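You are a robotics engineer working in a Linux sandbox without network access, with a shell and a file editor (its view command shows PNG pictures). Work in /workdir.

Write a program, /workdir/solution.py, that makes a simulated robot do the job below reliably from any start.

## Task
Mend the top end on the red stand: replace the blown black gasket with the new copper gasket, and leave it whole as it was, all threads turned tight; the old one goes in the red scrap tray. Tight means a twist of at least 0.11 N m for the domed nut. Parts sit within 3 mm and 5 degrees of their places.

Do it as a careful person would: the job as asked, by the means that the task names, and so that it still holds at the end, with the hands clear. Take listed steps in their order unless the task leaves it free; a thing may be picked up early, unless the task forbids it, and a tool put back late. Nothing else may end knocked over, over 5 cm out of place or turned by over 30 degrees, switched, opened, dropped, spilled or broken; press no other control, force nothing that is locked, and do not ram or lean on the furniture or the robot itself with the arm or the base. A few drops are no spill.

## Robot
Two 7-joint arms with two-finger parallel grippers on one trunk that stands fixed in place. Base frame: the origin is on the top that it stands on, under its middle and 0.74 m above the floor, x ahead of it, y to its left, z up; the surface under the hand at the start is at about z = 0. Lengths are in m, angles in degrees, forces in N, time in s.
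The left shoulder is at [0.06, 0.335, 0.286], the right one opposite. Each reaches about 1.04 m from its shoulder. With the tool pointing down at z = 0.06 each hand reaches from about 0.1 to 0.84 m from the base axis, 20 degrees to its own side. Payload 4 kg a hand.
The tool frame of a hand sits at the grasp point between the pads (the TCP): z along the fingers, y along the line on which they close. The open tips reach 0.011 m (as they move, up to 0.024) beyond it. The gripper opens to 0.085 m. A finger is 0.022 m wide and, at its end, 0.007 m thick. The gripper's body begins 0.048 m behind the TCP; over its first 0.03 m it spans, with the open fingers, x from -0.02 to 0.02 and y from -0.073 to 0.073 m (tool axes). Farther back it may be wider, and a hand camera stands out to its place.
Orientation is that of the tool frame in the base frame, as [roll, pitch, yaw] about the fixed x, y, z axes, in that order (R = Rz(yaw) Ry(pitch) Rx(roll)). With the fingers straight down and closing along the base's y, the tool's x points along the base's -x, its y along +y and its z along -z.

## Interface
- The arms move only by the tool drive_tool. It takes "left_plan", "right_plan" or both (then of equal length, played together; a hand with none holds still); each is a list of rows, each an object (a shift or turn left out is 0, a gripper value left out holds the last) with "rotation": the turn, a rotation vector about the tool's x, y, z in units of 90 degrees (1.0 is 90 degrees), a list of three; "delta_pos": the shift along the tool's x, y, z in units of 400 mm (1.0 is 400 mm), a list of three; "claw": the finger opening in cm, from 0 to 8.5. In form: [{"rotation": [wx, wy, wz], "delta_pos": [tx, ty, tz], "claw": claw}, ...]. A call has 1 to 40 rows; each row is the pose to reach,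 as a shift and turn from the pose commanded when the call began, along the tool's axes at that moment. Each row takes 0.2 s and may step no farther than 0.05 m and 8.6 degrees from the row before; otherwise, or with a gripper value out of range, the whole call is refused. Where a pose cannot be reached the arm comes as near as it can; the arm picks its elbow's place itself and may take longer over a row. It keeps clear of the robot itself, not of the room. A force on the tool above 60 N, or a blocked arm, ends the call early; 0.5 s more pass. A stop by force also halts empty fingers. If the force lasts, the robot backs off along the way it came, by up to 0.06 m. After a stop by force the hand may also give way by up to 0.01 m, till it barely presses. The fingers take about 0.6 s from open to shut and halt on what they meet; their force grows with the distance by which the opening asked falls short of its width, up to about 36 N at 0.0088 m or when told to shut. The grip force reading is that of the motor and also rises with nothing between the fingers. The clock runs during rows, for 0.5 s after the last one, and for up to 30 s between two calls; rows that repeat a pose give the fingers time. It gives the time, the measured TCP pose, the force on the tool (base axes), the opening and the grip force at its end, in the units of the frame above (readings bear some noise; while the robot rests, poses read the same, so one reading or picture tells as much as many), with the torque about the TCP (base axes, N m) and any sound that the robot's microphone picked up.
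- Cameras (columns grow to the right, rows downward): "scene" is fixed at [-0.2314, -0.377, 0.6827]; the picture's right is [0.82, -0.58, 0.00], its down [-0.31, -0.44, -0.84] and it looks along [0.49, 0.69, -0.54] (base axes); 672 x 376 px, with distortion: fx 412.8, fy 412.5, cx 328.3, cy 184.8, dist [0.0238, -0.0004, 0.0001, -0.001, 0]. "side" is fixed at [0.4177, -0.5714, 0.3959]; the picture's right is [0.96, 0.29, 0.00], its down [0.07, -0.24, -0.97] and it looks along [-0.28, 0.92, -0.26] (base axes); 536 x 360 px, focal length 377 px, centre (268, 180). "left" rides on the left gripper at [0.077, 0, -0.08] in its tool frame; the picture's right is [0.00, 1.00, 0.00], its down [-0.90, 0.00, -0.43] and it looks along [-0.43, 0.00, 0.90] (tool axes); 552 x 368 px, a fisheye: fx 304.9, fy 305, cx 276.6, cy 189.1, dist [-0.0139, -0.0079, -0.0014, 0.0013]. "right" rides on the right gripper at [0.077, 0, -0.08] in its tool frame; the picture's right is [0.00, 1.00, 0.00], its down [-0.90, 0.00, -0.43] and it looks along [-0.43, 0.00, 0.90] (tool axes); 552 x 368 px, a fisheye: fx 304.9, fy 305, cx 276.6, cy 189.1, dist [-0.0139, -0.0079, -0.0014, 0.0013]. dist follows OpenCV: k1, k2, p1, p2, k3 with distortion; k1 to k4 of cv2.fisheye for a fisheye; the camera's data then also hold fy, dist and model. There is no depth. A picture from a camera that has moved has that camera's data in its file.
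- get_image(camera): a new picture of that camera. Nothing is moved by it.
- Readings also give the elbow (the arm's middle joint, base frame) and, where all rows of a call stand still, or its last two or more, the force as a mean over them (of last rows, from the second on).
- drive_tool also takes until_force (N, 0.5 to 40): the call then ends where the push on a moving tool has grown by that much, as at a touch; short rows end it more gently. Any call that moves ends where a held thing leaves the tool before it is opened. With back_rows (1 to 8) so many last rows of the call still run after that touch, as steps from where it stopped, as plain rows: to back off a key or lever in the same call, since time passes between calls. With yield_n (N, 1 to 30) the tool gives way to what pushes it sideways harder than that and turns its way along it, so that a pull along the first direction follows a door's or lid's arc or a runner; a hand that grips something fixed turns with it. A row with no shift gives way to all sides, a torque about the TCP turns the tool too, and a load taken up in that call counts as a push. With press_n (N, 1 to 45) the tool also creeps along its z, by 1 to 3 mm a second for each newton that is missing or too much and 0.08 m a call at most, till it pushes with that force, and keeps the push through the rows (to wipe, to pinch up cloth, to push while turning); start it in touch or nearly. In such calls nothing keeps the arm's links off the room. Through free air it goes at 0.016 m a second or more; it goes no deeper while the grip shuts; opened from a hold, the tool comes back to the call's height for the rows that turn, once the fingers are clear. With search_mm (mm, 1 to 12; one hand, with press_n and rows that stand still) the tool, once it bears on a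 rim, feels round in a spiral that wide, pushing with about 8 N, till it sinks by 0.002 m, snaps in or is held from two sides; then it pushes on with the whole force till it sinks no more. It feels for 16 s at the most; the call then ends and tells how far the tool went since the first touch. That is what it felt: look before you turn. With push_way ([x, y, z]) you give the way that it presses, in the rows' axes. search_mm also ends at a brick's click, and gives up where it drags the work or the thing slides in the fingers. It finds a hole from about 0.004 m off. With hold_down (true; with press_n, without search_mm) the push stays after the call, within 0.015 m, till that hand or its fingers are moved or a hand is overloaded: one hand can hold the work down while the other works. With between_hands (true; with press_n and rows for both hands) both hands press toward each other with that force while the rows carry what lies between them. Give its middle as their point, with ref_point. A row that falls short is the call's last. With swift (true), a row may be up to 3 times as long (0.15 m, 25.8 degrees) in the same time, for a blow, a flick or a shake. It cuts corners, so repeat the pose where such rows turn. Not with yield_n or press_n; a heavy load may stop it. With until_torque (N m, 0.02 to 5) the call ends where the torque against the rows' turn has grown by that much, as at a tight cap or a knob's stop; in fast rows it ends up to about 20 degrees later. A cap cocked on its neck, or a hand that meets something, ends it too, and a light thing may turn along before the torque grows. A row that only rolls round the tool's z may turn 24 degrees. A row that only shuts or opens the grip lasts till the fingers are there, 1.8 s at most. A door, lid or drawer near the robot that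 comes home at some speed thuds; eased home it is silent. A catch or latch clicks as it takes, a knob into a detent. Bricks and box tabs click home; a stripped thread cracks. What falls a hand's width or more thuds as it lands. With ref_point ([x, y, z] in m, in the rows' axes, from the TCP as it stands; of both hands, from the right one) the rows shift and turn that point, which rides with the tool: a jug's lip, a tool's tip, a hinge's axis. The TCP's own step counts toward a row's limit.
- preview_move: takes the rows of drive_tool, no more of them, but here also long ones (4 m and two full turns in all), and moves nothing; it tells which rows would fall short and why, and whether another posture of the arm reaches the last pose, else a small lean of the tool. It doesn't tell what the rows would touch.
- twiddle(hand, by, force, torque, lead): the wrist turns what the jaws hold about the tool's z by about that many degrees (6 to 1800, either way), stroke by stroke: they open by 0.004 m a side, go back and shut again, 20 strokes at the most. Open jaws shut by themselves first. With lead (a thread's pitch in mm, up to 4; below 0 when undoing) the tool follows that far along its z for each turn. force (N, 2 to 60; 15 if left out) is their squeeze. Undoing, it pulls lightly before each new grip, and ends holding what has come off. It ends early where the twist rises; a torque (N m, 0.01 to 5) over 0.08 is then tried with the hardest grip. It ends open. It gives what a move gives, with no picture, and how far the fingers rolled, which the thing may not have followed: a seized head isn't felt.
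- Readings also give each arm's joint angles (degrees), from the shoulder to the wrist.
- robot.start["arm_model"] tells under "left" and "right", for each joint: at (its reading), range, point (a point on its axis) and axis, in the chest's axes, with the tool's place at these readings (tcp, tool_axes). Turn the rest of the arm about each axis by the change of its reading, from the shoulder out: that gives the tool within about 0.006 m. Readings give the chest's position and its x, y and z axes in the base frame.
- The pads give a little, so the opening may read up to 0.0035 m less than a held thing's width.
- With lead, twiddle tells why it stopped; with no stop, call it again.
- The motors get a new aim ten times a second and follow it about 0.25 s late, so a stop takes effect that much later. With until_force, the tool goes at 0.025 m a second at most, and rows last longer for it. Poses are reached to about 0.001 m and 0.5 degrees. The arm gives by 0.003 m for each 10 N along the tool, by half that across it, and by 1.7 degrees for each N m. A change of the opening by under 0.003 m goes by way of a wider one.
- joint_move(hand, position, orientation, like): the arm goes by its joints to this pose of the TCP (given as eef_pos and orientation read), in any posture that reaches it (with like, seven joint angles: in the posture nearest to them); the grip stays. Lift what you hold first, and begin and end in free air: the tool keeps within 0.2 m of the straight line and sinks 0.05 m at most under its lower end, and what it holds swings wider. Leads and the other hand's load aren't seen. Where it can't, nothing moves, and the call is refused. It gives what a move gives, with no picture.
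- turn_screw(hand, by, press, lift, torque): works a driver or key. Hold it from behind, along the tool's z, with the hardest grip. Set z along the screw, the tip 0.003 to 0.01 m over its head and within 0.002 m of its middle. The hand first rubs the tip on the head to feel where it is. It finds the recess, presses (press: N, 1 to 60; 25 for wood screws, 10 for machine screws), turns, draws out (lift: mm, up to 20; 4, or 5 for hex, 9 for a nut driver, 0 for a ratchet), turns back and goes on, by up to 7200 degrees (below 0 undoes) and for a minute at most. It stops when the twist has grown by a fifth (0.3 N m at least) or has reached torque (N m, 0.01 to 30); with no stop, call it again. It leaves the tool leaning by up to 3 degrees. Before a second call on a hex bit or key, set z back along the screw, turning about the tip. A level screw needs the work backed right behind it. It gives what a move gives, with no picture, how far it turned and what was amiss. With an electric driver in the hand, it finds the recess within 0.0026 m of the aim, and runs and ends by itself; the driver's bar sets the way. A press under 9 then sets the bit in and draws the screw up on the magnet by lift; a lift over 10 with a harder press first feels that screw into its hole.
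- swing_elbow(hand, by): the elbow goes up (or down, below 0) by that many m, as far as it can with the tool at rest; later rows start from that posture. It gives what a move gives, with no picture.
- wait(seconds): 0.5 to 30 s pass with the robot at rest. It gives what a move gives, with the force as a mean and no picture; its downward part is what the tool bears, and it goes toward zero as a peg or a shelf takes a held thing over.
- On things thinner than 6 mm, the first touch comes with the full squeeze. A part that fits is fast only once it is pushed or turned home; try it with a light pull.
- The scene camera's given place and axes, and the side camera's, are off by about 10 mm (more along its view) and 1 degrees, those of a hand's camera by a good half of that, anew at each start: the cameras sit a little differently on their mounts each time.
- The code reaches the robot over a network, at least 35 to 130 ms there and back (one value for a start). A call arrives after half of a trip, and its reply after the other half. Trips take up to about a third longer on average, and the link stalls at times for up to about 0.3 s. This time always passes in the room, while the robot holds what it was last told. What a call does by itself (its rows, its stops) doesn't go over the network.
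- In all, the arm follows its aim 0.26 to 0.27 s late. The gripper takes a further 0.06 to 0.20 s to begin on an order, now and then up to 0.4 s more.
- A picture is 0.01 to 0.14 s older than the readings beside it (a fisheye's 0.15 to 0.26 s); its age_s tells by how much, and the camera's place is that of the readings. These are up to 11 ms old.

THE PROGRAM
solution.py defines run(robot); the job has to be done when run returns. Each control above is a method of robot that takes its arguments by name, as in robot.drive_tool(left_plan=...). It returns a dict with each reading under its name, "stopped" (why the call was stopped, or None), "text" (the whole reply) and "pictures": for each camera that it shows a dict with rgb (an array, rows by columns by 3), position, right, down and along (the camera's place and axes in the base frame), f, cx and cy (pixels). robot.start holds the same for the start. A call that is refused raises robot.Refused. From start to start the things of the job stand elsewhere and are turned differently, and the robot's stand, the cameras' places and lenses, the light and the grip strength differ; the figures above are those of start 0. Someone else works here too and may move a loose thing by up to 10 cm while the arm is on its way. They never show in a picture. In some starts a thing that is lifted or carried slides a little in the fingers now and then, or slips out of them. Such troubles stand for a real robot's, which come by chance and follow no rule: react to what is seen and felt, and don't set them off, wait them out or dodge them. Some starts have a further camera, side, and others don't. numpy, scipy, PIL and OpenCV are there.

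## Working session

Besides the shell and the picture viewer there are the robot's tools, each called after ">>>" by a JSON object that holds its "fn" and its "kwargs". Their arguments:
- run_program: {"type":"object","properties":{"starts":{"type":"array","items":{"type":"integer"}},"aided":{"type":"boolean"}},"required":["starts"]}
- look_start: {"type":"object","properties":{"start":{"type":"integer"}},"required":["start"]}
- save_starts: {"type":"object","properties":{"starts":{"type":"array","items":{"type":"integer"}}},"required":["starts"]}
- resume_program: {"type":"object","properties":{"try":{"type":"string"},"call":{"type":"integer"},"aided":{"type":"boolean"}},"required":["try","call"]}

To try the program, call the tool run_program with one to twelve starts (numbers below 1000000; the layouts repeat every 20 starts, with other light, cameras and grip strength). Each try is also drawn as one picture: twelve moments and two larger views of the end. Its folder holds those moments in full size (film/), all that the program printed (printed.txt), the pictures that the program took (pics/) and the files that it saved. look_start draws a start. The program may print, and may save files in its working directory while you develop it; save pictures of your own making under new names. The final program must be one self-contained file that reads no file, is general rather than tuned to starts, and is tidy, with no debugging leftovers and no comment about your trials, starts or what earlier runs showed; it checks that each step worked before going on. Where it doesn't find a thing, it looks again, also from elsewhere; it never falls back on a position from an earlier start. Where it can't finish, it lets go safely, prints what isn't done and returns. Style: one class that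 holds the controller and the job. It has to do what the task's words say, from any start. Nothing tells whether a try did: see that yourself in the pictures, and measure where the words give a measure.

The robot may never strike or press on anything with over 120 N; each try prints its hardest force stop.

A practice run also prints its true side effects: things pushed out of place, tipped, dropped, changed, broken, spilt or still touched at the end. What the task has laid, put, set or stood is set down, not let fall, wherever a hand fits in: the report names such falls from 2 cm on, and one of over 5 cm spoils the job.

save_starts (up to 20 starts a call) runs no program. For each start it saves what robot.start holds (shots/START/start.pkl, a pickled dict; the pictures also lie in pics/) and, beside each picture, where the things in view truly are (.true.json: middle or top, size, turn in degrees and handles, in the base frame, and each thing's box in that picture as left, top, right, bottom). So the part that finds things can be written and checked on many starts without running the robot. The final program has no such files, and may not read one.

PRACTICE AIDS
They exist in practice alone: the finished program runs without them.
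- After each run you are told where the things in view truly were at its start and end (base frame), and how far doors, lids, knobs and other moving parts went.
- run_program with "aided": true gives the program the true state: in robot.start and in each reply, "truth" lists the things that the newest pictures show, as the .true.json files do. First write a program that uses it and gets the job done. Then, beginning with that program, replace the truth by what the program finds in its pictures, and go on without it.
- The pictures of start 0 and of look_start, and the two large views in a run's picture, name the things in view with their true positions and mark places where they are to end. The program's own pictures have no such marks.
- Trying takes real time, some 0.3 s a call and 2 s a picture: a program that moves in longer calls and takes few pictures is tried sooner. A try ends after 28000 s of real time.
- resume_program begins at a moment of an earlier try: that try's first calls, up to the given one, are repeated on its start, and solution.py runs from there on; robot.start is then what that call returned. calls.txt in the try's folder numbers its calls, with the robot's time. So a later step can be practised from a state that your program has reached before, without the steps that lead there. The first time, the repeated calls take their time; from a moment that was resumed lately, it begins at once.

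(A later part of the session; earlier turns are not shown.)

```bash
cd /workdir; ls; ls dev; ls runs; wc -l dev/*.py; cat dev/geo.py dev/models.py
```

```text
dev
layouts.txt
pics
runs
shots
solution.py
start0
M12.pkl
base.py
base2.py
base3.py
e1.py
e2.py
e3.py
e4.py
e5.py
e6.py
e7.py
e8.py
e9.py
eye.py
geo.py
lg.sh
m0.npy
m1.npy
mock.py
models.py
q1.py
q2.py
tools.py
002_start0
003_start0
004_start0
005_start0
005_start3
005_start4
005_start8
006_start4
007_start1
007_start10
007_start12
007_start13
007_start17
007_start18
007_start19
007_start4
008_start0
008_start11
008_start15
008_start17
008_start19
008_start7
008_start8
008_start9
009_start0
009_start8
010_start8
011_start8
012_start1
012_start17
012_start19
012_start23
012_start24
012_start46
012_start50
012_start7
012_start8
   95 dev/base.py
  125 dev/base2.py
  144 dev/base3.py
   17 dev/e1.py
   15 dev/e2.py
   11 dev/e3.py
   30 dev/e4.py
   24 dev/e5.py
   45 dev/e6.py
   39 dev/e7.py
   42 dev/e8.py
  195 dev/e9.py
  133 dev/eye.py
   69 dev/geo.py
   32 dev/mock.py
   21 dev/models.py
   15 dev/q1.py
   18 dev/q2.py
   87 dev/tools.py
 1157 total
import re

import cv2
import numpy as np
from scipy import ndimage
from scipy.optimize import least_squares
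from scipy.spatial.transform import Rotation


def turn(axis, degrees):
    return Rotation.from_euler(axis, degrees, degrees=True).as_matrix()


def wrap(angle, period=360):
    return (angle + period / 2) % period - period / 2


def bearing(vector):
    return np.degrees(np.arctan2(vector[1], vector[0]))


def up(z):
    return np.array([0.0, 0.0, z])


def tool_axes(heading, lean=0.0):
    """Fingers down, camera toward `heading`, the hand leaning back by `lean`."""
    return turn('z', heading) @ np.diag([1.0, -1.0, -1.0]) @ turn('y', lean)


def tip_reach(opening):
    """How far the fingertips stand out beyond the TCP."""
    return np.sqrt(0.058 ** 2 - (max(opening - 0.012, 0) / 2) ** 2) - 0.0339


# Outlines are rows of (point, tangent) in mm, about the middle of the four studs,
# with the gasket's tab toward -y and z up from the part's foot.

def edge(x0, y0, x1, y1, z):
    length = np.hypot(x1 - x0, y1 - y0)
    count = max(int(length / 1.5), 2)
    u = (np.arange(count) + 0.5) / count
    return np.c_[x0 + (x1 - x0) * u, y0 + (y1 - y0) * u,
                 np.tile([z, (x1 - x0) / length, (y1 - y0) / length, 0], (count, 1))]


def arc(x, y, radius, z, first=0, last=360):
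    count = max(int(np.radians(last - first) * radius / 1.2), 3)
    a = np.radians(first + (last - first) * (np.arange(count) + 0.5) / count)
    return np.c_[x + radius * np.cos(a), y + radius * np.sin(a), np.full(count, z),
                 -np.sin(a), np.cos(a), np.zeros(count)]


def plate(x, y0, y1, r, z):
    return [edge(x, y0 + r, x, y1 - r, z), arc(x - r, y1 - r, r, z, 0, 90),
            edge(x - r, y1, r - x, y1, z), arc(r - x, y1 - r, r, z, 90, 180),
            edge(-x, y1 - r, -x, y0 + r, z), arc(r - x, y0 + r, r, z, 180, 270),
            edge(r - x, y0, x - r, y0, z), arc(x - r, y0 + r, r, z, 270, 360)]


def mirrored(*lines):
    return list(lines) + [line * [-1, 1, 1, 1, -1, 1] for line in lines]


def shape(lines, solids=()):
    """A part's visible edges, and boxes (low corner, high corner) that hide edges behind them."""
    rows = np.vstack(lines)
    return {'points': rows[:, :3] / 1000, 'tangents': rows[:, 3:],
            'solids': np.array(solids, float).reshape(-1, 2, 3) / 1000}
from geo import *
STUD=[(24,-29),(-24,29),(24,29),(-24,-29)]
def G(**k): return k
FIN=plate(46,-50,57,12,34)
groups={
 'fin':FIN,
 'slot':[edge(22.5,52,-22.5,52,39)]+mirrored(edge(22.5,44,22.5,52,39)),
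 'carrier':[edge(26,38,-26,38,76),edge(-26,-38,26,-38,76)]+mirrored(edge(32.5,15,32.5,31,76),edge(32.5,-31,32.5,-15,76),arc(33,0,14,76,95,150),arc(33,0,14,76,210,265)),
 'block':plate(11.5,-7.5,7.5,1,87)[::2],
 'rocker':mirrored(edge(20,3,13,3,83),edge(13,-3,20,-3,83)),
 'holes':[arc(x,y,5,76) for x,y in STUD],
 'stand':plate(57,-65,73.5,2,8)[::2],
 'bolts':[arc(x,y,6.5,10) for x in(-47,47) for y in(-56,64)],
 'gout':plate(36,-41,52,8,2)[:6]+[plate(36,-41,52,8,2)[7]]+mirrored(edge(12,-41,28,-41,2)),
 'gtab':mirrored(edge(11,-69,11,-43,2))+[edge(-8,-73,8,-73,2)],
 'gholes':[arc(x,y,4.5,2) for x,y in STUD],
 'gbore':[arc(0,0,19.5,2)],'gring':[arc(0,0,23,2)],
 'gslot':plate(22.5,38,46,1,2)[::2],
 'tray':plate(62.5,-85,85,8,24),
}
SOLID=[((-44,-48,0),(44,55,33)),((-31,-37,33),(31,37,75)),((-11,-7,75),(11,7,86)),((-19,44,33),(19,50,73))]
```

```bash
cd /workdir; cat dev/eye.py dev/q1.py dev/q2.py dev/tools.py
```

```text
from geo import *
class Eye:
    def __init__(self):
        self.mount = np.zeros(6)

    def camera(self, view, mount=None):
        mount = self.mount if mount is None else mount
        return (view['position'] + view['axes'] @ mount[:3],
                view['axes'] @ Rotation.from_rotvec(mount[3:]).as_matrix())

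    def project(self, view, points, mount=None):
        place, axes = self.camera(view, mount)
        local = (points - place) @ axes
        radial = np.maximum(np.hypot(local[..., 0], local[..., 1]), 1e-9)
        angle = np.arctan2(radial, local[..., 2])
        bent = angle * np.polyval([*view['dist'][::-1], 1], np.minimum(angle, 1.4) ** 2)
        return local[..., :2] * (bent / radial)[..., None] * view['focal'] + view['centre']

    @staticmethod
    def hidden(points, eye, solids):
        """Which points have a box between them and the eye."""
        way = eye - points
        way = np.where(np.abs(way) < 1e-9, 1e-9, way)
        cuts = (solids[None] - points[:, None, None]) / way[:, None, None]
        enter, leave = cuts.min(2).max(2), cuts.max(2).min(2)
        return ((enter < leave) & (leave > 0.005) & (enter < 1)).any(1)

    def visible(self, view, points):
        """Which points lie in the picture and are not behind the fingers."""
        half, tip = view['opening'] / 2 - 0.0015, tip_reach(view['opening']) + 0.002
        boxes = np.array([[[-0.013, half, -0.03], [0.013, half + 0.018, tip]],
                          [[-0.019, half, -0.07], [0.019, half + 0.05, tip - 0.04]]])
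        fingers = np.vstack([boxes, boxes * [1, -1, 1]])
        place, axes = view['tool']
        covered = self.hidden((points - place) @ axes, (self.camera(view)[0] - place) @ axes, fingers)
        pixels = self.project(view, points)
        size = view['image'].shape[1::-1]
        return ~covered & (pixels > 4).all(1) & (pixels < np.array(size) - 5).all(1)

    def sample(self, view, pixels):
        pixels = pixels.astype(np.float32)
        return cv2.remap(view['image'], pixels[..., 0], pixels[..., 1], cv2.INTER_CUBIC, borderMode=cv2.BORDER_REPLICATE)

    def match_edges(self, view, model, pose, span):
        """For each visible model point: the strongest edge near it, within `span` metres."""
        place, axes = pose
        points = place + model['points'] @ axes.T
        eye = self.camera(view)[0]
        seen = self.visible(view, points) & ~self.hidden(model['points'], (eye - place) @ axes, model['solids'])
        if seen.sum() < 8:
            return None
        points = points[seen]
        pixels = self.project(view, points)
        along = self.project(view, points + 1e-4 * model['tangents'][seen] @ axes.T) - pixels
        normals = along[:, ::-1] * [1, -1] / np.linalg.norm(along, axis=1)[:, None]
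        width = np.maximum(span * view['focal'][0] / np.linalg.norm(points - eye, axis=1), 1.2)
        steps = np.arange(-int(4 * width.max()) - 2, int(4 * width.max()) + 3) / 2
        profiles = self.sample(view, pixels[:, None] + steps[:, None] * normals[:, None])
        slopes = np.linalg.norm(np.gradient(ndimage.uniform_filter1d(profiles, 3, axis=0), axis=1), axis=2) * 2
        peaks = (slopes[:, 1:-1] >= slopes[:, :-2]) & (slopes[:, 1:-1] > slopes[:, 2:])
        merit = peaks * np.sqrt(slopes[:, 1:-1]) * np.exp(-0.5 * (steps[1:-1] / width[:, None]) ** 2)
        best = merit.argmax(1) + 1
        before, at, after = (slopes[np.arange(len(best)), best + i] for i in (-1, 0, 1))
        offsets = steps[best] + 0.25 * np.clip((before - after) / np.minimum(before - 2 * at + after, -1e-9), -1, 1)
        return seen, pixels + offsets[:, None] * normals, normals, np.clip(at / 0.06 - 0.15, 0, 1) * (merit.max(1) > 0)

    def fit(self, views, model, pose, spans=(0.003, 0.0015, 0.0008, 0.0005), free=(1, 1, 0, 0, 0, 1), calibrate=False):
        """Draws the model onto the edges in the views. Gives its pose and the share of edges that agree."""
        free = np.array(list(free) + [calibrate] * 6, bool)
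        scale = np.array([1e-3] * 3 + [1e-2] * 3 + [1e-3] * 3 + [3e-3] * 3)
        share = 0.0
        for span in spans:
            matches = [(view, self.match_edges(view, model, pose, span)) for view in views]
            matches = [(view, match) for view, match in matches if match]
            if not matches:
                return pose, 0.0

            def unpack(x):
                change = np.zeros(12)
                change[free] = x * scale[free]
                return (pose[0] + change[:3], Rotation.from_rotvec(change[3:6]).as_matrix() @ pose[1]), self.mount + change[6:]

            def misses(x):
                (place, axes), mount = unpack(x)
                points = place + model['points'] @ axes.T
                return np.concatenate([((self.project(view, points[seen], mount) - pixels) * normals).sum(1)
                                       for view, (seen, pixels, normals, _) in matches])

            weights = np.concatenate([match[3] for _, match in matches])
            x = least_squares(lambda x: np.r_[misses(x) * weights, 0.1 * x], np.zeros(free.sum()),
                              loss='cauchy', f_scale=max(span * 600, 0.4), max_nfev=12).x
            share = np.mean((np.abs(misses(x)) < 1.0) * (weights > 0.25))
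            pose, self.mount = unpack(x)
        return pose, share

    def from_above(self, view, xs, ys, z):
        """The picture laid onto the level plane at height z (rows along y), and where it is valid."""
        points = np.stack([*np.meshgrid(xs, ys), np.full((len(ys), len(xs)), z)], axis=-1)
        return self.sample(view, self.project(view, points)), self.visible(view, points.reshape(-1, 3)).reshape(points.shape[:2])

    def search(self, views, model, middle, radius, yaws, cell=0.0015):
        """The place and yaw, within a square about `middle`, where the model's edges agree best with the views."""
        size = int(np.abs(model['points'][:, :2]).max() * 1.42 / cell) + 2
        count = int(radius / cell)
        grid = np.arange(-count - size, count + size + 1) * cell
        scores = np.zeros((len(yaws), 2 * count + 1, 2 * count + 1), np.float32)
        for z in np.unique(model['points'][:, 2]):
            field = 0
            for view in views:
                image, valid = self.from_above(view, middle[0] + grid, middle[1] + grid, middle[2] + z)
                slope = (np.gradient(image, axis=1) + 1j * np.gradient(image, axis=0))
                doubled = (slope ** 2).sum(2)
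                field = field + valid * doubled / (np.abs(doubled) + 0.04 ** 2)
            field = cv2.GaussianBlur(np.dstack([field.real, field.imag]).astype(np.float32), (0, 0), 0.8)
            layer = model['points'][:, 2] == z
            for score, yaw in zip(scores, yaws):
                spots = np.rint((model['points'][layer] @ turn('z', yaw).T)[:, :2] / cell).astype(int) + size
                tangents = model['tangents'][layer] @ turn('z', yaw).T
                doubled = -(tangents[:, 0] + 1j * tangents[:, 1]) ** 2
                stamp = np.zeros((2 * size + 1, 2 * size + 1, 2), np.float32)
                np.add.at(stamp, (spots[:, 1], spots[:, 0]), np.c_[doubled.real, doubled.imag])
                score += cv2.matchTemplate(field, stamp, cv2.TM_CCORR)
        k, row, column = np.unravel_index(scores.argmax(), scores.shape)
        place = middle + np.array([column - count, row - count, 0]) * cell
        return (place, turn('z', yaws[k])), scores.max() / len(views) / len(model['points'])

def mkview(p):
    image = cv2.GaussianBlur(p['rgb'].astype(np.float32), (0, 0), 0.6)
    return {'image': image / np.median(image.max(2)), 'position': np.array(p['position'], float),
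            'axes': Rotation.from_matrix(np.array([p['right'], p['down'], p['along']], float).T).as_matrix(),
            'focal': np.array([p['f'], p['fy']]), 'centre': np.array([p['cx'], p['cy']]), 'dist': list(p['dist']),
            'tool': (np.array(p['right_eef_pos']), Rotation.from_euler('xyz', p['right_orientation'], degrees=True).as_matrix()),
            'opening': p['right_opening'], 'tag': p['tag'], 'truth': p.get('truth'), 'rgb': p['rgb']}
from tools import *
EC={0:(.185,.205),2:(.185,.205),5:(.185,.205),6:(.185,.155),7:(.285,.205),8:(.185,.255),11:(.285,.155),16:(.235,.205),19:(.235,.105)}
for k in (1,3,9,10,13): EC[k]=(.285,.105)
for k in (4,12,14,15,17,18): EC[k]=(.185,.105)
def eng(s): return np.r_[EC[s%20],0]
def tags(P):
    D={}
    for p in P: D.setdefault(p['tag'],p)
    return D
if __name__=='__main__':
    M={}
    for s in (1,23,50,19,17,24,46,7,8):
        P=load(f'012_start{s}'); Q=P[:7]+[p for p in P[7:] if p['tag'] in('nutlow',)][:1]
        M[s]=sift_cal(Q)
    pickle.dump(M,open('M12.pkl','wb'))
from q1 import *
from eye import *
from models import *
import time
def lift(L,z): return [l+[0,0,z,0,0,0] for l in L]
g=groups
top=g['fin']+g['slot']+g['carrier']+g['block']+g['rocker']
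ENG=shape(lift(top,97)+g['stand']+g['bolts']+lift(g['gtab'],96),[((a[0],a[1],a[2]+97),(b[0],b[1],b[2]+97)) for a,b in SOLID]+[((-45,-49,12),(45,56,97))]+[((x-9,y-9,174),(x+9,y+9,191)) for x,y in STUD])
if __name__=='__main__':
  M={}
  for run,s in [('012',s) for s in (1,23,50,19,17,24,46,7,8)]+[('008',s) for s in (9,15,11,0)]:
    D={k:mkview(p) for k,p in tags(load(f'{run}_start{s}','00*')).items()}; e=Eye(); t=time.time()
    pose,sc=e.search([D['survey180']],ENG,np.array([0.27,0.12,0]),0.22,np.arange(-180,180,7.5),0.002); t1=time.time()-t
    V=[D[k] for k in('eng180','eng90','eng0','eng-90','survey180','survey0')]
    p2,sh=e.fit(V,ENG,pose,spans=(0.006,0.004,0.003,0.0015,0.0008,0.0005),calibrate=True)
    M[s]=e.mount
    print(s,((pose[0]-eng(s))*1000).round(0),bearing(pose[1][:,0]).round(),round(sc,2),'|',((p2[0]-eng(s))*1000).round(2),bearing(p2[1][:,0]).round(2),round(sh,2),(e.mount[:3]*1000).round(1),np.degrees(e.mount[3:]).round(2),round(t1,1),round(time.time()-t,1))
  pickle.dump(M,open('M12.pkl','wb'))
import pickle,glob,sys,os
import numpy as np, cv2
from scipy.spatial.transform import Rotation as Rot
def load(run,pat='*'):
    d=f'/workdir/runs/{run}'
    return [pickle.load(open(f,'rb')) for f in sorted(glob.glob(f'{d}/v{pat}.pkl'))]
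def cam_axes(p):
    return np.array([p['right'],p['down'],p['along']],float).T
def project(p,X,C=None,A=None):
    C=np.array(p['position']) if C is None else C
    A=cam_axes(p) if A is None else A
    v=(np.atleast_2d(X)-C)@A
    if p.get('model')=='fisheye':
        r=np.hypot(v[:,0],v[:,1]); th=np.arctan2(r,v[:,2]); k=p['dist']
        td=th*(1+k[0]*th**2+k[1]*th**4+k[2]*th**6+k[3]*th**8)
        s=td/np.maximum(r,1e-12)
        return np.c_[p['f']*v[:,0]*s+p['cx'],p['fy']*v[:,1]*s+p['cy']]
    x=v[:,0]/v[:,2];y=v[:,1]/v[:,2]
    if p.get('model')=='radial':
        k=p['dist'];r2=x*x+y*y;g=1+k[0]*r2+k[1]*r2*r2+k[4]*r2**3
        x,y=x*g+2*k[2]*x*y+k[3]*(r2+2*x*x),y*g+k[2]*(r2+2*y*y)+2*k[3]*x*y
    return np.c_[p['f']*x+p['cx'],p.get('fy',p['f'])*y+p['cy']]
def crop(p,X,half=100,zoom=3,gamma=1.0):
    u,v=project(p,X)[0]
    M=np.array([[zoom,0,-(u-half)*zoom],[0,zoom,-(v-half)*zoom]],float)
    im=cv2.warpAffine(p['rgb'],M,(int(2*half*zoom),int(2*half*zoom)),flags=cv2.INTER_CUBIC)
    return (255*(im/255.)**gamma).astype(np.uint8)
def montage(ims,cols,name,labels=None):
    h=max(i.shape[0] for i in ims);w=max(i.shape[1] for i in ims)
    rows=(len(ims)+cols-1)//cols
    W=np.zeros((rows*h,cols*w,3),np.uint8)
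    for k,i in enumerate(ims):
        if i.ndim==2: i=np.dstack([i]*3)
        i=np.ascontiguousarray(i)
        if labels: 
            i=i.copy(); cv2.putText(i,str(labels[k]),(3,14),0,0.5,(255,255,0),1,cv2.LINE_AA)
        W[(k//cols)*h:(k//cols)*h+i.shape[0],(k%cols)*w:(k%cols)*w+i.shape[1]]=i
    cv2.imwrite(f'/workdir/pics/{name}.png',W[:,:,::-1])
from scipy.optimize import least_squares
def rays_cam(p,uv):
    uv=np.atleast_2d(uv).astype(float)
    x=(uv[:,0]-p['cx'])/p['f'];y=(uv[:,1]-p['cy'])/p['fy'];td=np.hypot(x,y);th=td.copy();k=p['dist']
    for i in range(6): th=td/(1+k[0]*th**2+k[1]*th**4+k[2]*th**6+k[3]*th**8)
    s=np.sin(th)/np.maximum(td,1e-9)
    return np.c_[x*s,y*s,np.cos(th)]
def corr(p,m):
    A=Rot.from_matrix(cam_axes(p)).as_matrix()
    return np.array(p['position'])+A@m[:3],A@Rot.from_rotvec(m[3:6]).as_matrix()
def fixed(p,m):
    C,A=corr(p,m);q=dict(p);q['position']=C;q['right'],q['down'],q['along']=A.T;return q
def sift_cal(P,verbose=True):
    sift=cv2.SIFT_create(contrastThreshold=0.02,enable_precise_upscale=True)
    F=[]
    for p in P:
        g=cv2.cvtColor(p['rgb'],cv2.COLOR_RGB2GRAY);mask=np.full(g.shape,255,np.uint8);mask[225:]=0
        k,d=sift.detectAndCompute(g,mask);F.append((rays_cam(p,[x.pt for x in k]),d))
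    M=[];bf=cv2.BFMatcher()
    for i in range(len(P)):
        for j in range(i):
            if np.linalg.norm(np.array(P[i]['position'])-P[j]['position'])<0.03: continue
            m=[(a.queryIdx,a.trainIdx) for a,b in bf.knnMatch(F[i][1],F[j][1],k=2) if a.distance<0.7*b.distance]
            if len(m)>3: m=np.array(m);M.append((i,j,F[i][0][m[:,0]],F[j][0][m[:,1]]))
    def res(m):
        cs=[corr(p,m) for p in P];out=[]
        for i,j,a,b in M:
            a=a@cs[i][1].T;b=b@cs[j][1].T;t=cs[j][0]-cs[i][0]
            na=np.cross(t,a);nb=np.cross(t,b)
            out.append(305*(na*b).sum(1)/np.sqrt((na**2).sum(1)+(nb**2).sum(1)))
        return np.concatenate(out)
    m=np.zeros(6)
    for fs in (5,1.5,0.5):
        r=least_squares(res,m,loss='cauchy',f_scale=fs,x_scale=[0.001]*3+[0.003]*3);m=r.x
    e=res(m)
    if verbose: print('n',len(e),'inl',(abs(e)<1).sum(),'rms',e[abs(e)<1].std().round(2),'t',(m[:3]*1000).round(2),'w',np.degrees(m[3:]).round(2))
    return m
def ortho(p,O,U,V,hu,hv,res=0.0002,grid=0.005,gamma=1.0):
    a=np.arange(-hu,hu+1e-9,res);b=np.arange(-hv,hv+1e-9,res)
    X=np.array(O)+a[None,:,None]*np.array(U)-b[:,None,None]*np.array(V)
    uv=project(p,X.reshape(-1,3)).reshape(len(b),len(a),2).astype(np.float32)
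    im=cv2.remap(p['rgb'],uv[...,0],uv[...,1],cv2.INTER_CUBIC)
    im=(255*(im/255.)**gamma).astype(np.uint8)
    if grid:
        for x in np.arange(-int(hu/grid),int(hu/grid)+1):
            for y in np.arange(-int(hv/grid),int(hv/grid)+1):
                c=(int(round((x*grid+hu)/res)),int(round((hv-y*grid)/res)))
                cv2.circle(im,c,2 if x%2==0 and y%2==0 else 0,(255,0,255) if x and y else (0,255,0),-1)
    return im
```

```bash
cd /workdir; cat dev/base3.py dev/e9.py
```

```text
import pickle, time, sys
import numpy as np
import cv2
from scipy.spatial.transform import Rotation as Rot

def rz(a): return Rot.from_euler('z',a,degrees=True).as_matrix()
def ry(a): return Rot.from_euler('y',a,degrees=True).as_matrix()
def rx(a): return Rot.from_euler('x',a,degrees=True).as_matrix()
FLIP=np.diag([1.,-1,-1])
def frame(h,tilt=0): return rz(h)@FLIP@ry(tilt)
def reach(w): return 0.0241-0.058+np.sqrt(0.058**2-(max(w-0.012,0)/2)**2)
def wrap(a,period=360): return (a+period/2)%period-period/2

class Dev:
    def __init__(s, robot):
        s.r=robot; s.last=robot.start; s.n=0
        s.logf=open('log.txt','w')
        if 'right_eef_pos' not in s.last: s.last=robot.wait(seconds=0.5)
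        s.p=s.pos(); R=s.rot()
        J=s.last['right_joint angles']
        h=np.degrees(np.arctan2(R[1,0],R[0,0])); guess=J[6]+np.degrees(np.arctan2(s.p[1]+0.33,s.p[0]-0.06))
        s.h=guess+wrap(h-guess); s.tilt=0; s.R=R
    def log(s,*a):
        print(*a,file=s.logf,flush=True)
    def pos(s): return np.array(s.last['right_eef_pos'])
    def rot(s): return Rot.from_euler('xyz',s.last['right_orientation'],degrees=True).as_matrix()
    def force(s): return np.array(s.last['right_contact_force'])
    def show(s,tag=''):
        l=s.last;h='right'
        s.log(tag,'t',l['t'],'p',l[h+'_eef_pos'],'e',((s.pos()-s.p)*1000).round(1).tolist(),Rot.from_matrix(s.rot()@s.R.T).as_rotvec(degrees=True).round(1).tolist(),'h',round(s.h),'F',l[h+'_contact_force'],'M',l[h+'_moment'],'op',l[h+'_opening'],'g',l[h+'_grasp_force'],'J',[round(j) for j in l[h+'_joint angles']],(l['stopped'] or '')[:70])
    def extra(s):
        std=('t:','left','right','chest')
        return ' | '.join(l for l in s.last['text'].split('\n') if not l.startswith(std))
    def play(s,way,**kw):
        # way: list of (p,h,tilt,claw)
        while way:
            part,way=way[:40],way[40:]
            rows=[]
            for p,h,tilt,claw in part:
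                R=frame(h,tilt)
                w=Rot.from_matrix(s.R.T@R).as_rotvec(degrees=True)
                row={'delta_pos':(s.R.T@(p-s.p)/0.4).tolist(),'rotation':(w/90).tolist()}
                if claw is not None: row['claw']=float(claw*100)
                rows.append(row)
            s.last=s.r.drive_tool(right_plan=rows,**kw)
            p0=s.p
            s.p,s.h,s.tilt=np.array(part[-1][0]),part[-1][1],part[-1][2]; s.R=frame(s.h,s.tilt)
            if not s.last['stopped'] and not kw and (np.linalg.norm(s.pos()-s.p)>0.006 or Rot.from_matrix(s.rot()@s.R.T).magnitude()>0.05):
                s.show('SHORT'); s.log(s.extra()); raise RuntimeError('short')
            if s.last['stopped'] or any(k in kw for k in('press_n','yield_n')):
                d=s.p-p0
                if np.linalg.norm(d)>1e-4 and not any(k in kw for k in('press_n','yield_n')):
                    d/=np.linalg.norm(d); s.p=p0+d*((s.pos()-p0-s.force()*0.0003)@d)
                else: s.p=s.pos()-s.force()*[0.00015,0.00015,0.0003]
                R=s.rot(); hm=np.degrees(np.arctan2(R[1,0],R[0,0]))
                if abs(wrap(hm-s.h))>1 or 'yield_n' in kw:
                    J=s.last['right_joint angles'];guess=J[6]+np.degrees(np.arctan2(s.p[1]+0.33,s.p[0]-0.06))
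                    s.h=guess+wrap(hm-guess); s.R=frame(s.h,s.tilt)
                return False
        return True
    def line(s,a,b,step=0.045,ease=True,claw=None):
        (p0,h0,t0),(p1,h1,t1)=a,b
        L=np.linalg.norm(p1-p0); roll=abs(t1)+abs(t0)<1e-6 and L<0.004
        n=int(np.ceil(max(L/step,np.hypot(h1-h0,t1-t0)/(23.5 if roll else 8.3),1e-6)))
        us=[i/n for i in range(1,n)]+[1-x/L for x in (0.012,0.004,0.001) if ease and x<0.6*L/n]+[1]
        return [(p0+(p1-p0)*u,h0+(h1-h0)*u,t0+(t1-t0)*u,claw) for u in us]
    def go(s,p=None,h=None,tilt=None,step=0.045,ease=True,claw=None,hold=0,**kw):
        b=(s.p if p is None else np.array(p,float),s.h if h is None else h,s.tilt if tilt is None else tilt)
        way=s.line((s.p,s.h,s.tilt),b,step,ease,claw)
        return s.play(way+[way[-1]]*hold,**kw)
    def hop(s,p,h,z=0.27,tilt=0,claw=None):
        p=np.array(p,float); z=max(z,p[2])
        a=(s.p,s.h,s.tilt); b=(np.r_[s.p[:2],max(z,s.p[2])],s.h,s.tilt); c=(np.r_[p[:2],z],h,tilt); e=(p,h,tilt)
        way=s.line(a,b,ease=False) if b[0][2]>a[0][2]+1e-3 else []
        if abs(h-s.h)>60:
            b2=(b[0],h,s.tilt); way+=s.line(b,b2,ease=False); b=b2
        way+=s.line(b,c,ease=z<=p[2],claw=claw)
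        if z>p[2]: way+=s.line(c,e,claw=claw)
        return s.play(way)
    def grip(s,w,hold=0):
        return s.play([(s.p,s.h,s.tilt,w)]*(1+hold))
    def wait(s,t=0.5): s.last=s.r.wait(seconds=t)
    def pic(s,tag='',cam='right'):
        rep=s.r.get_image(camera=cam)
        p=dict(rep['pictures'][cam])
        for k in s.last:
            if k.startswith('right_') or k=='t': p[k]=s.last[k]
        p['truth']=rep.get('truth'); p['tag']=tag; p['cam']=cam
        pickle.dump(p,open(f'v{s.n:03d}_{cam}_{tag}.pkl','wb')); s.n+=1
        s.tr=p['truth']
        return p
    def truth(s,*names):
        for x in s.tr or []:
            if any(n in x['name'] for n in names): s.log('   T',x['name'],x.get('centre'),x['yaw'],x.get('tilt'),x.get('foot_top_z'))
    def find(s,name,tr=None):
        for x in tr or s.r.start['truth']:
            if x['name']==name: return x
    def park_left(s,az=75):
        p0=np.array(s.last['left_eef_pos']); R0=Rot.from_euler('xyz',s.last['left_orientation'],degrees=True).as_matrix()
        S=np.array([0.06,0.33,0]); v=p0-S; a0=np.degrees(np.arctan2(v[1],v[0])); r0=np.hypot(*v[:2])
        n=max(4,int(abs(az-a0)/6)+1); rows=[]
        for i in range(1,n+1):
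            u=i/n; a=a0+(az-a0)*u
            p=S+rz(a)@[r0+(0.33-r0)*u,0,p0[2]+(0.45-p0[2])*u]
            rows.append({'delta_pos':(R0.T@(p-p0)/0.4).tolist(),'rotation':[0,0,-(a-a0)/90]})
        s.last=s.r.drive_tool(left_plan=rows)
        s.log('left',s.last['left_eef_pos'],s.last['left_joint angles'],s.last['stopped'])
    def jmove(s,p,h,tilt=0):
        az=np.degrees(np.arctan2(p[1]+0.33,p[0]-0.06))
        R=frame(h,tilt)
        s.last=s.r.joint_move(hand='right',position=list(map(float,p)),orientation=Rot.from_matrix(R).as_euler('xyz',degrees=True).tolist(),like=[float(az),30,0,70,0,80,float(h-az)])
        s.p,s.h,s.tilt,s.R=np.array(p,float),h,tilt,R
    def view(s,target,dist,h,elev):
        tilt=elev-25.5
        R=frame(h,-tilt); along=R@np.array([-0.43,0,0.903])
        return np.array(target)-dist*along-R@np.array([0.077,0,-0.08]),-tilt

def run(robot):
    d=Dev(robot)
    try: job(d,robot)
    except Exception as e:
        import traceback; d.log(traceback.format_exc()); print('EXC',e)

import re
def fk(robot,hand,q):
    m=robot.start['arm_model'][hand]; p=np.array(m['tcp']); R=np.array(m['tool_axes']).T
    for i in range(6,-1,-1):
        T=Rot.from_rotvec(np.array(m['axis'][i])*(q[i]-m['at'][i]),degrees=True).as_matrix()
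        p=m['point'][i]+T@(p-m['point'][i]); R=T@R
    return p+robot.start['chest position'],R
def left_to(d,j1):
    q=[j1,-10,j1+75,80,10,100,-150]; p,R=fk(d.r,'left',q)
    d.last=d.r.joint_move(hand='left',position=p.tolist(),orientation=Rot.from_matrix(R).as_euler('xyz',degrees=True).tolist(),like=q)
    d.log('left',d.last['t'],d.last['left_joint angles'],d.last['stopped'])
def first_short(d,way):
    rows=[{'delta_pos':(d.R.T@(p-d.p)/0.4).tolist(),'rotation':(Rot.from_matrix(d.R.T@frame(h,t)).as_rotvec(degrees=True)/90).tolist(),'claw':c*100} for p,h,t,c in way]
    t=d.r.preview_move(right_plan=rows).get('right hand would fall short')
    if not t: return None
    d.why=t[t.index('('):][:120]
    return int(re.search(r'\d+',t).group())-1
def can(d,p,h,tilt=0,claw=0.03,z=0.27):
    n=int(abs(h-d.h)/90)+1; top=np.r_[p[:2],max(z,p[2])]
    way=[(d.p+(top-d.p)*i/n,d.h+(h-d.h)*i/n,d.tilt+(tilt-d.tilt)*i/n,claw) for i in range(1,n+1)]+[(np.array(p),h,tilt,claw)]
    return first_short(d,way) is None
LB=np.array([0.06,0.33,0]); RB=np.array([0.06,-0.33,0])
def azim(v): return np.degrees(np.arctan2(v[1],v[0]))
def Z(z): return np.array([0,0,z])
def look(d,tag,*names):
    d.pic(tag); t=list(d.tr or []); d.truth(*names); return t
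def span(d,N):
    az=azim(N-RB); home=d.h; out=[]
    for s in (-1,1):
        hs=list(np.arange(home,az+s*151,s*8.0))
        k=first_short(d,[(N+Z(0.2),h,0,0.024) for h in hs])
        out.append(az+s*152 if k is None else hs[max(k-1,0)])
    S=int((out[1]-out[0])/60)*60
    h0=30+60*np.ceil((out[0]-30)/60)
    if h0+S>out[1]: h0=(out[0]+out[1]-S)/2
    d.log('span',out,h0,S); return h0,S
def undo(d,N):
    z=0.2005
    d.hop(N+Z(0.225),max(azim(N-LB),-60),claw=0.024,z=0.24); d.pic('abovenut')
    h0,S=span(d,N); d.go(h=h0)
    d.go(N+Z(z),step=0.01); d.show('at')
    turned=0
    for i in range(30):
        way=[]
        if i: way+=[(d.p,d.h,0,0.023)]+d.line((d.p,d.h,0),(N+Z(z),h0,0),ease=False)
        way+=[(N+Z(z),h0,0,0.0)]
        z+=0.00125*S/360; turned+=S
        way+=d.line((way[-1][0],h0,0),(N+Z(z+0.0012),h0+S,0),ease=False); way+=[way[-1]]
        ok=d.play(way)
        if i==0 or not ok or turned>2000: d.show(f'stroke {turned}')
        if turned>2100:
            if d.go(d.p+Z(0.005),step=0.002,until_force=6): d.show('off'); return h0,S
            d.show('still on')
    raise RuntimeError('nut stuck')
def doup(d,N,h0,S,k):
    d.hop(N+Z(0.222),h0+S if S>=300 else h0+S,z=0.24); d.show('overstud'); d.pic('overstud')
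    d.go(N+Z(0.2),step=0.003,until_force=3); d.show('onstud'); d.pic('onstud'); d.truth('nut')
    if d.pos()[2]>0.2105:
        d.play([(d.p,d.h,0,None)]*3,press_n=5,search_mm=3); d.show('search'); d.log(d.extra()); d.pic('searched')
    z=d.pos()[2]; turned=0
    for i in range(30):
        if i:
            d.play([(d.p,d.h,0,0.023)]+d.line((d.p,d.h,0),(N+Z(z),h0+S,0),ease=False)+[(N+Z(z),h0+S,0,0.0)])
        z1=max(z-0.00125*S/360,0.2005); turned+=S
        ok=d.play(d.line((d.p,d.h,0),(N+Z(z1-0.0008),h0,0),ease=False),until_torque=0.1)
        d.show(f'on {turned}')
        z=max(min(z,d.pos()[2]+0.0002),0.2005)
        if not ok:
            d.log(d.extra()); break
        if i<2: d.pic('on'); d.truth('nut')
    d.wait(); d.show('w'); d.pic('seated'); d.truth('nut')
    def regrip():
        if d.h<h0+50: d.play([(d.p,d.h,0,0.023)]+d.line((d.p,d.h,0),(d.p,d.h+60,0),ease=False)+[(d.p,d.h+60,0,0.0)])
    regrip()
    if k==2:
        d.last=d.r.twiddle(hand='right',by=90,force=30,torque=0.15,lead=1.25); d.log(d.extra())
        R=d.rot(); d.p=d.pos(); d.h+=wrap(azim(R[:,0])-d.h); d.R=frame(d.h); d.show('tw')
    elif k==3:
        for j in range(2):
            d.play([(d.p,d.h-2*i,0,None) for i in range(1,20)],until_torque=0.15); d.show('slow'); d.log(d.extra()); regrip()
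    else:
        for j in range(6 if k==0 else 24):
            d.play([(d.p,d.h-3,0,None)]*3,until_torque=3); l=d.last
            d.log('  probe',round(d.h),round(azim(d.rot()[:,0]),1),l['right_moment'][2],l['right_contact_force'][2],l['right_opening'],d.extra()[:150])
            regrip()
    d.grip(0.024); d.go(N+Z(0.235)); d.pic('done'); d.truth('nut')
def rect_dist(P,c,yaw,size):
    q=np.abs((P-np.array(c)[:2])@rz(yaw)[:2,:2])-np.array(size[:2])/2
    return np.hypot(*np.maximum(q,0).T)+np.minimum(q.max(1),0)
def plan(d,E,things):
    P=np.array([(x,y) for x in np.arange(0.04,0.55,0.005) for y in np.arange(-0.2,0.45,0.005)])
    g=things['new copper gasket']; L=things['top end leaflet']; T=things['scrap tray']
    gc=np.array(g['centre']); tab=gc+rz(g['yaw'])@[0.054,0,0]
    def low(P): return np.min([rect_dist(P,gc-rz(g['yaw'])@[0.015,0,0],g['yaw'],[0.1,0.09]),rect_dist(P,gc,g['yaw'],[0.125,0.03]),rect_dist(P,T['top'],T['yaw'],[0.17,0.125]),rect_dist(P,L['centre'],L['yaw'],[0.6,0.193]),rect_dist(P,E+[0.13,0.175,0],-90,[0.16,0.11]),rect_dist(P,E,0,[0.112,0.13]),P[:,1]-E[1]+0.29,E[1]+0.26-P[:,1]],0)
    base=np.min([np.hypot(*(P-LB[:2]).T)-0.15,np.hypot(*P.T)-0.14,0.71-np.hypot(*(P-RB[:2]).T),np.hypot(*(P-RB[:2]).T)-0.28],0)
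    sc=np.min([low(P+[x,y]) for x in(-0.046,0,0.046) for y in (-0.05,0,0.057)]+[base+0.01,rect_dist(P,E,0,[0.094,0.107])-0.068,np.hypot(*(P-tab[:2]).T)-0.11],0)
    i=np.argmax(np.minimum(sc,0.02)-0.02*np.hypot(*(P-E[:2]).T)); S=np.r_[P[i],0]; d.log('stack spot',(S-E).round(3),sc[i])
    sc=np.min([low(P)-0.025,base,rect_dist(P,E,0,[0.094,0.107])-0.075,rect_dist(P,S,0,[0.1,0.114])-0.02,np.hypot(*(P-tab[:2]).T)-0.05],0)
    spots=[]
    for k in range(4):
        i=np.argmax(np.minimum(sc,0.012)-0.02*np.hypot(*(P-E[:2]).T)); spots.append(np.r_[P[i],0]); d.log('nut spot',(spots[-1]-E).round(3),sc[i])
        sc=np.minimum(sc,np.hypot(*(P-P[i]).T)-0.028)
    return S,spots
def held(d,w): return abs(d.last['right_opening']-w)<0.005
def near(t,name,p):
    c=[x for x in t if x['name']==name]
    return min(c,key=lambda x:np.linalg.norm(np.array(x['centre'][:2])-p[:2])) if c else None
def job(d,robot):
    E=np.array(d.find('rocker carrier')['centre']); E[2]=0
    things={x['name']:x for x in robot.start['truth']}
    try: left_to(d,25)
    except robot.Refused as e: d.log('refused',e); d.park_left(75); left_to(d,25)
    d.go([0.25,0.08,0.42],180); things.update({x['name']:x for x in look(d,'survey180')})
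    left_to(d,float(min(-azim(E+[-0.024,0.029,0]-LB),60)))
    for h in (180,90,0,-90):
        d.hop(E+rz(h)@[-0.01,0,0.30],h); d.pic(f'eng{h}')
        if h==0: d.go([0.33,0.08,0.42],0); things.update({x['name']:x for x in look(d,'survey0')})
    S,spots=plan(d,E,things)
    spring=E[0]>0.28 and E[1]<0.11
    nuts=[]
    for k,(sx,sy) in enumerate([(1,-1),(-1,1),(1,1),(-1,-1)]):
        N=E+[0.024*sx,0.029*sy,0]
        h0,St=undo(d,N)
        d.go(d.p+Z(0.025)); d.show('nutup'); d.pic('nutheld')
        Q=spots[k]; away=azim(Q-E); az=azim(Q-RB); away=az+wrap(away-az)
        hs=[h for h in (away,away+60,away-60,away+90,away-90,away+270,away-270) if abs(h-az)<150]
        h=next(h for h in hs if can(d,Q+Z(0.027),h))
        d.hop(Q+Z(0.04),h,z=0.24); d.pic('nutlow'); d.show('low')
        d.go(Q+Z(0.02),step=0.004,until_force=2.5); d.show('set')
        d.grip(0.026); d.go(Q+Z(0.08)); look(d,'nutset','nut')
        nuts.append((N,h0,St,Q,h))
    d.log('=== STACK')
    names=('carrier','cam','head')
    hs=next(h for h in (90,-90) if can(d,E+Z(0.148),h,claw=0.08)); d.log('heading',hs,'spring',spring)
    W=0.0634 if spring else 0.070
    def take(P,h,z0,tag):
        d.hop(P+Z(z0+0.235),h,claw=0.078,z=0.25); look(d,tag+'_above',*names)
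        if spring: d.go(P+Z(z0+0.1565),step=0.02)
        else:
            d.go(P+Z(z0+0.153),step=0.02); d.go(P+Z(z0+0.138),step=0.003,until_force=3); d.show('touch fin')
            d.go(P+Z(d.pos()[2]+0.0032),step=0.003)
        d.pic(tag+'_open'); d.grip(0.0,2); d.show('grip'); look(d,tag+'_grip',*names)
        return d.pos()[2]-z0
    G=E+[0,0.002,0]
    for tr in range(3):
        zg=take(G,hs,0,'stack')
        d.go(d.p+Z(0.012),step=0.003,until_force=25); d.wait(); d.show('lift12'); look(d,'lift12',*names)
        if not held(d,W): continue
        d.go(G+Z(zg+0.1),step=0.01,until_force=15); d.wait(); d.show('lift100'); look(d,'lift100',*names)
        if held(d,W): break
    else: raise RuntimeError('stack not lifted')
    d.go(S+Z(zg+0.1),step=0.025); d.go(S+Z(zg-0.097+0.01),step=0.025); d.show('stack low'); look(d,'stacklow',*names)
    d.go(S+Z(zg-0.097-0.01),step=0.003,until_force=8); d.show('stack set'); d.grip(0.08); d.go(S+Z(0.15)); look(d,'stackset',*names)
    d.log('=== OLD GASKET')
    for h in (0,-90): 
        if can(d,E+rz(h)@[-0.01,0,0.26],h): d.hop(E+rz(h)@[-0.01,0,0.26],h,z=0.26); d.pic(f'cyl{h}')
    lean=15
    def tabpose(c,yaw): 
        h=90+wrap(yaw+90); return np.array(c)+rz(yaw)@[0.055,0,0]-frame(h,lean)[:,2]*0.017,h
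    for tr in range(3):
        P,h=tabpose(E+[0,-0.010,0.097],-90)
        d.hop(P+Z(0.12),h,tilt=lean,z=0.25,claw=0.036); look(d,'old_above','black g')
        d.go(P+Z(0.03),step=0.03); d.pic('old_near')
        d.go(P,step=0.005,until_force=4); d.show('old at'); d.pic('old_open'); d.grip(0.0,1); d.show('old grip'); look(d,'old_grip','black g')
        d.go(P+Z(0.015),step=0.004,until_force=6); d.show('old up15'); look(d,'old_up15','black g')
        if not held(d,0.021): continue
        d.go(P+Z(0.105),step=0.01,until_force=6); d.show('old up'); look(d,'old_up','black g')
        if held(d,0.021): break
    T=things['scrap tray']; Q,h=tabpose(np.array(T['top'])+[0,0,0.001]-rz(T['yaw'])@[0.006,0,0],T['yaw'])
    d.log('tray ok',can(d,Q+Z(0.007),h,lean,0.036,z=0.22),getattr(d,'why',''))
    d.hop(Q+Z(0.04),h,tilt=lean,z=0.22); d.show('tray'); look(d,'old_tray','black g')
    d.go(Q,step=0.004,until_force=3); d.show('tray low'); d.grip(0.034); d.go(d.p+Z(0.08)); look(d,'old_left','black g')
    d.log('=== NEW GASKET')
    g=things['new copper gasket']
    for tr in range(4):
        P,h=tabpose(g['centre'],g['yaw'])
        d.hop(P+Z(0.07),h,tilt=lean,z=0.22,claw=0.04); g2=d.find('new copper gasket',look(d,'new_above','copper'))
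        if np.linalg.norm(np.array(g2['centre'])-g['centre'])>0.002: d.log('MOVED'); g=g2; continue
        d.go(P,step=0.015); d.grip(0.0,1); d.show('new grip'); look(d,'new_grip','copper')
        d.go(P+Z(0.03),step=0.01); d.show('new up'); g=d.find('new copper gasket',look(d,'new_up','copper'))
        if held(d,0.021): break
    P,h=tabpose(E+[0,-0.010,0.097],-90)
    d.hop(P+Z(0.098),h,tilt=lean,z=0.225); d.show('new over'); g=d.find('new copper gasket',look(d,'new_over','copper'))
    err=np.array(g['centre'])-E-[0,-0.010,0]; err[2]=0; err[np.abs(err)<0.0015]=0; P=P-err
    d.go(P+Z(0.096)); d.go(P+Z(0.075),step=0.003,until_force=3); d.show('new in'); look(d,'new_in','copper')
    d.go(P+Z(0.04),step=0.006,until_force=3); d.show('new mid'); look(d,'new_mid','copper')
    d.go(P-Z(0.003),step=0.005,until_force=3); d.show('new down'); look(d,'new_down','copper')
    d.grip(0.036); d.go(d.p+[0,-0.01,0.03]); look(d,'new_left','copper'); d.go(d.p+Z(0.1)); look(d,'new_above2','copper')
    d.log('=== STACK BACK')
    for tr in range(4):
        d.hop(S+Z(0.16),hs,z=0.25,claw=0.078); t=look(d,'parked',*names); c=d.find('rocker carrier',t)
        P=np.array(c['centre'])+rz(c['yaw']+90)@[0,0.002,0]; P[2]=0; h=hs
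        if np.linalg.norm(P-S)<0.002: P=S
        else: d.log('STACK MOVED'); h=hs+wrap(c['yaw']+90); S=P
        d.go(P+Z(0.138),h)
        if spring: d.go(P+Z(0.1565-0.097),step=0.02)
        else: d.go(P+Z(zg-0.097),step=0.02)
        d.grip(0.0,2); d.show('regrip'); look(d,'regrip',*names)
        d.go(d.p+Z(0.02),step=0.005); d.show('up'); look(d,'reup',*names)
        if held(d,W): break
    d.go(P+Z(zg+0.1),step=0.025); d.go(G+Z(zg+0.1),hs,step=0.025); d.go(G+Z(zg+0.093)); d.show('stack over'); look(d,'stackover',*names)
    d.go(G+Z(zg+0.07),step=0.002,until_force=6); d.show('stack in'); look(d,'stackin',*names)
    if d.pos()[2]>zg+0.075:
        d.play([(d.p,d.h,0,None)]*3,press_n=6,search_mm=4); d.show('search'); d.log(d.extra()); G=d.p*[1,1,0]
    d.go(G+Z(zg+0.03),step=0.005,until_force=8); d.show('stack mid'); look(d,'stackmid',*names)
    d.go(G+Z(zg-0.004),step=0.004,until_force=10); d.show('stack down'); d.grip(0.08); d.go(G+Z(0.25)); look(d,'stackhome',*names,'copper')
    d.log('=== NUTS ON')
    for k,(N,h0,St,Q,h) in enumerate(nuts):
        for tr in range(3):
            d.hop(Q+Z(0.08),h,z=0.24,claw=0.03); n=near(look(d,'nutabove'),'domed nut',Q); d.log('nut',n)
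            if np.linalg.norm(np.array(n['centre'][:2])-Q[:2])>0.002: Q=np.r_[n['centre'][:2],0]; d.log('NUT MOVED'); continue
            d.go(Q+Z(0.0275),step=0.02); d.grip(0.0,1); d.show('nut grip'); d.pic('nutgrip')
            d.go(Q+Z(0.05),step=0.01); d.show('nut up')
            if held(d,0.014): break
        doup(d,N,h0,St,k)
    d.hop(E+[0.03,-0.03,0.3],0); look(d,'end','nut','copper','black g',*names)
```

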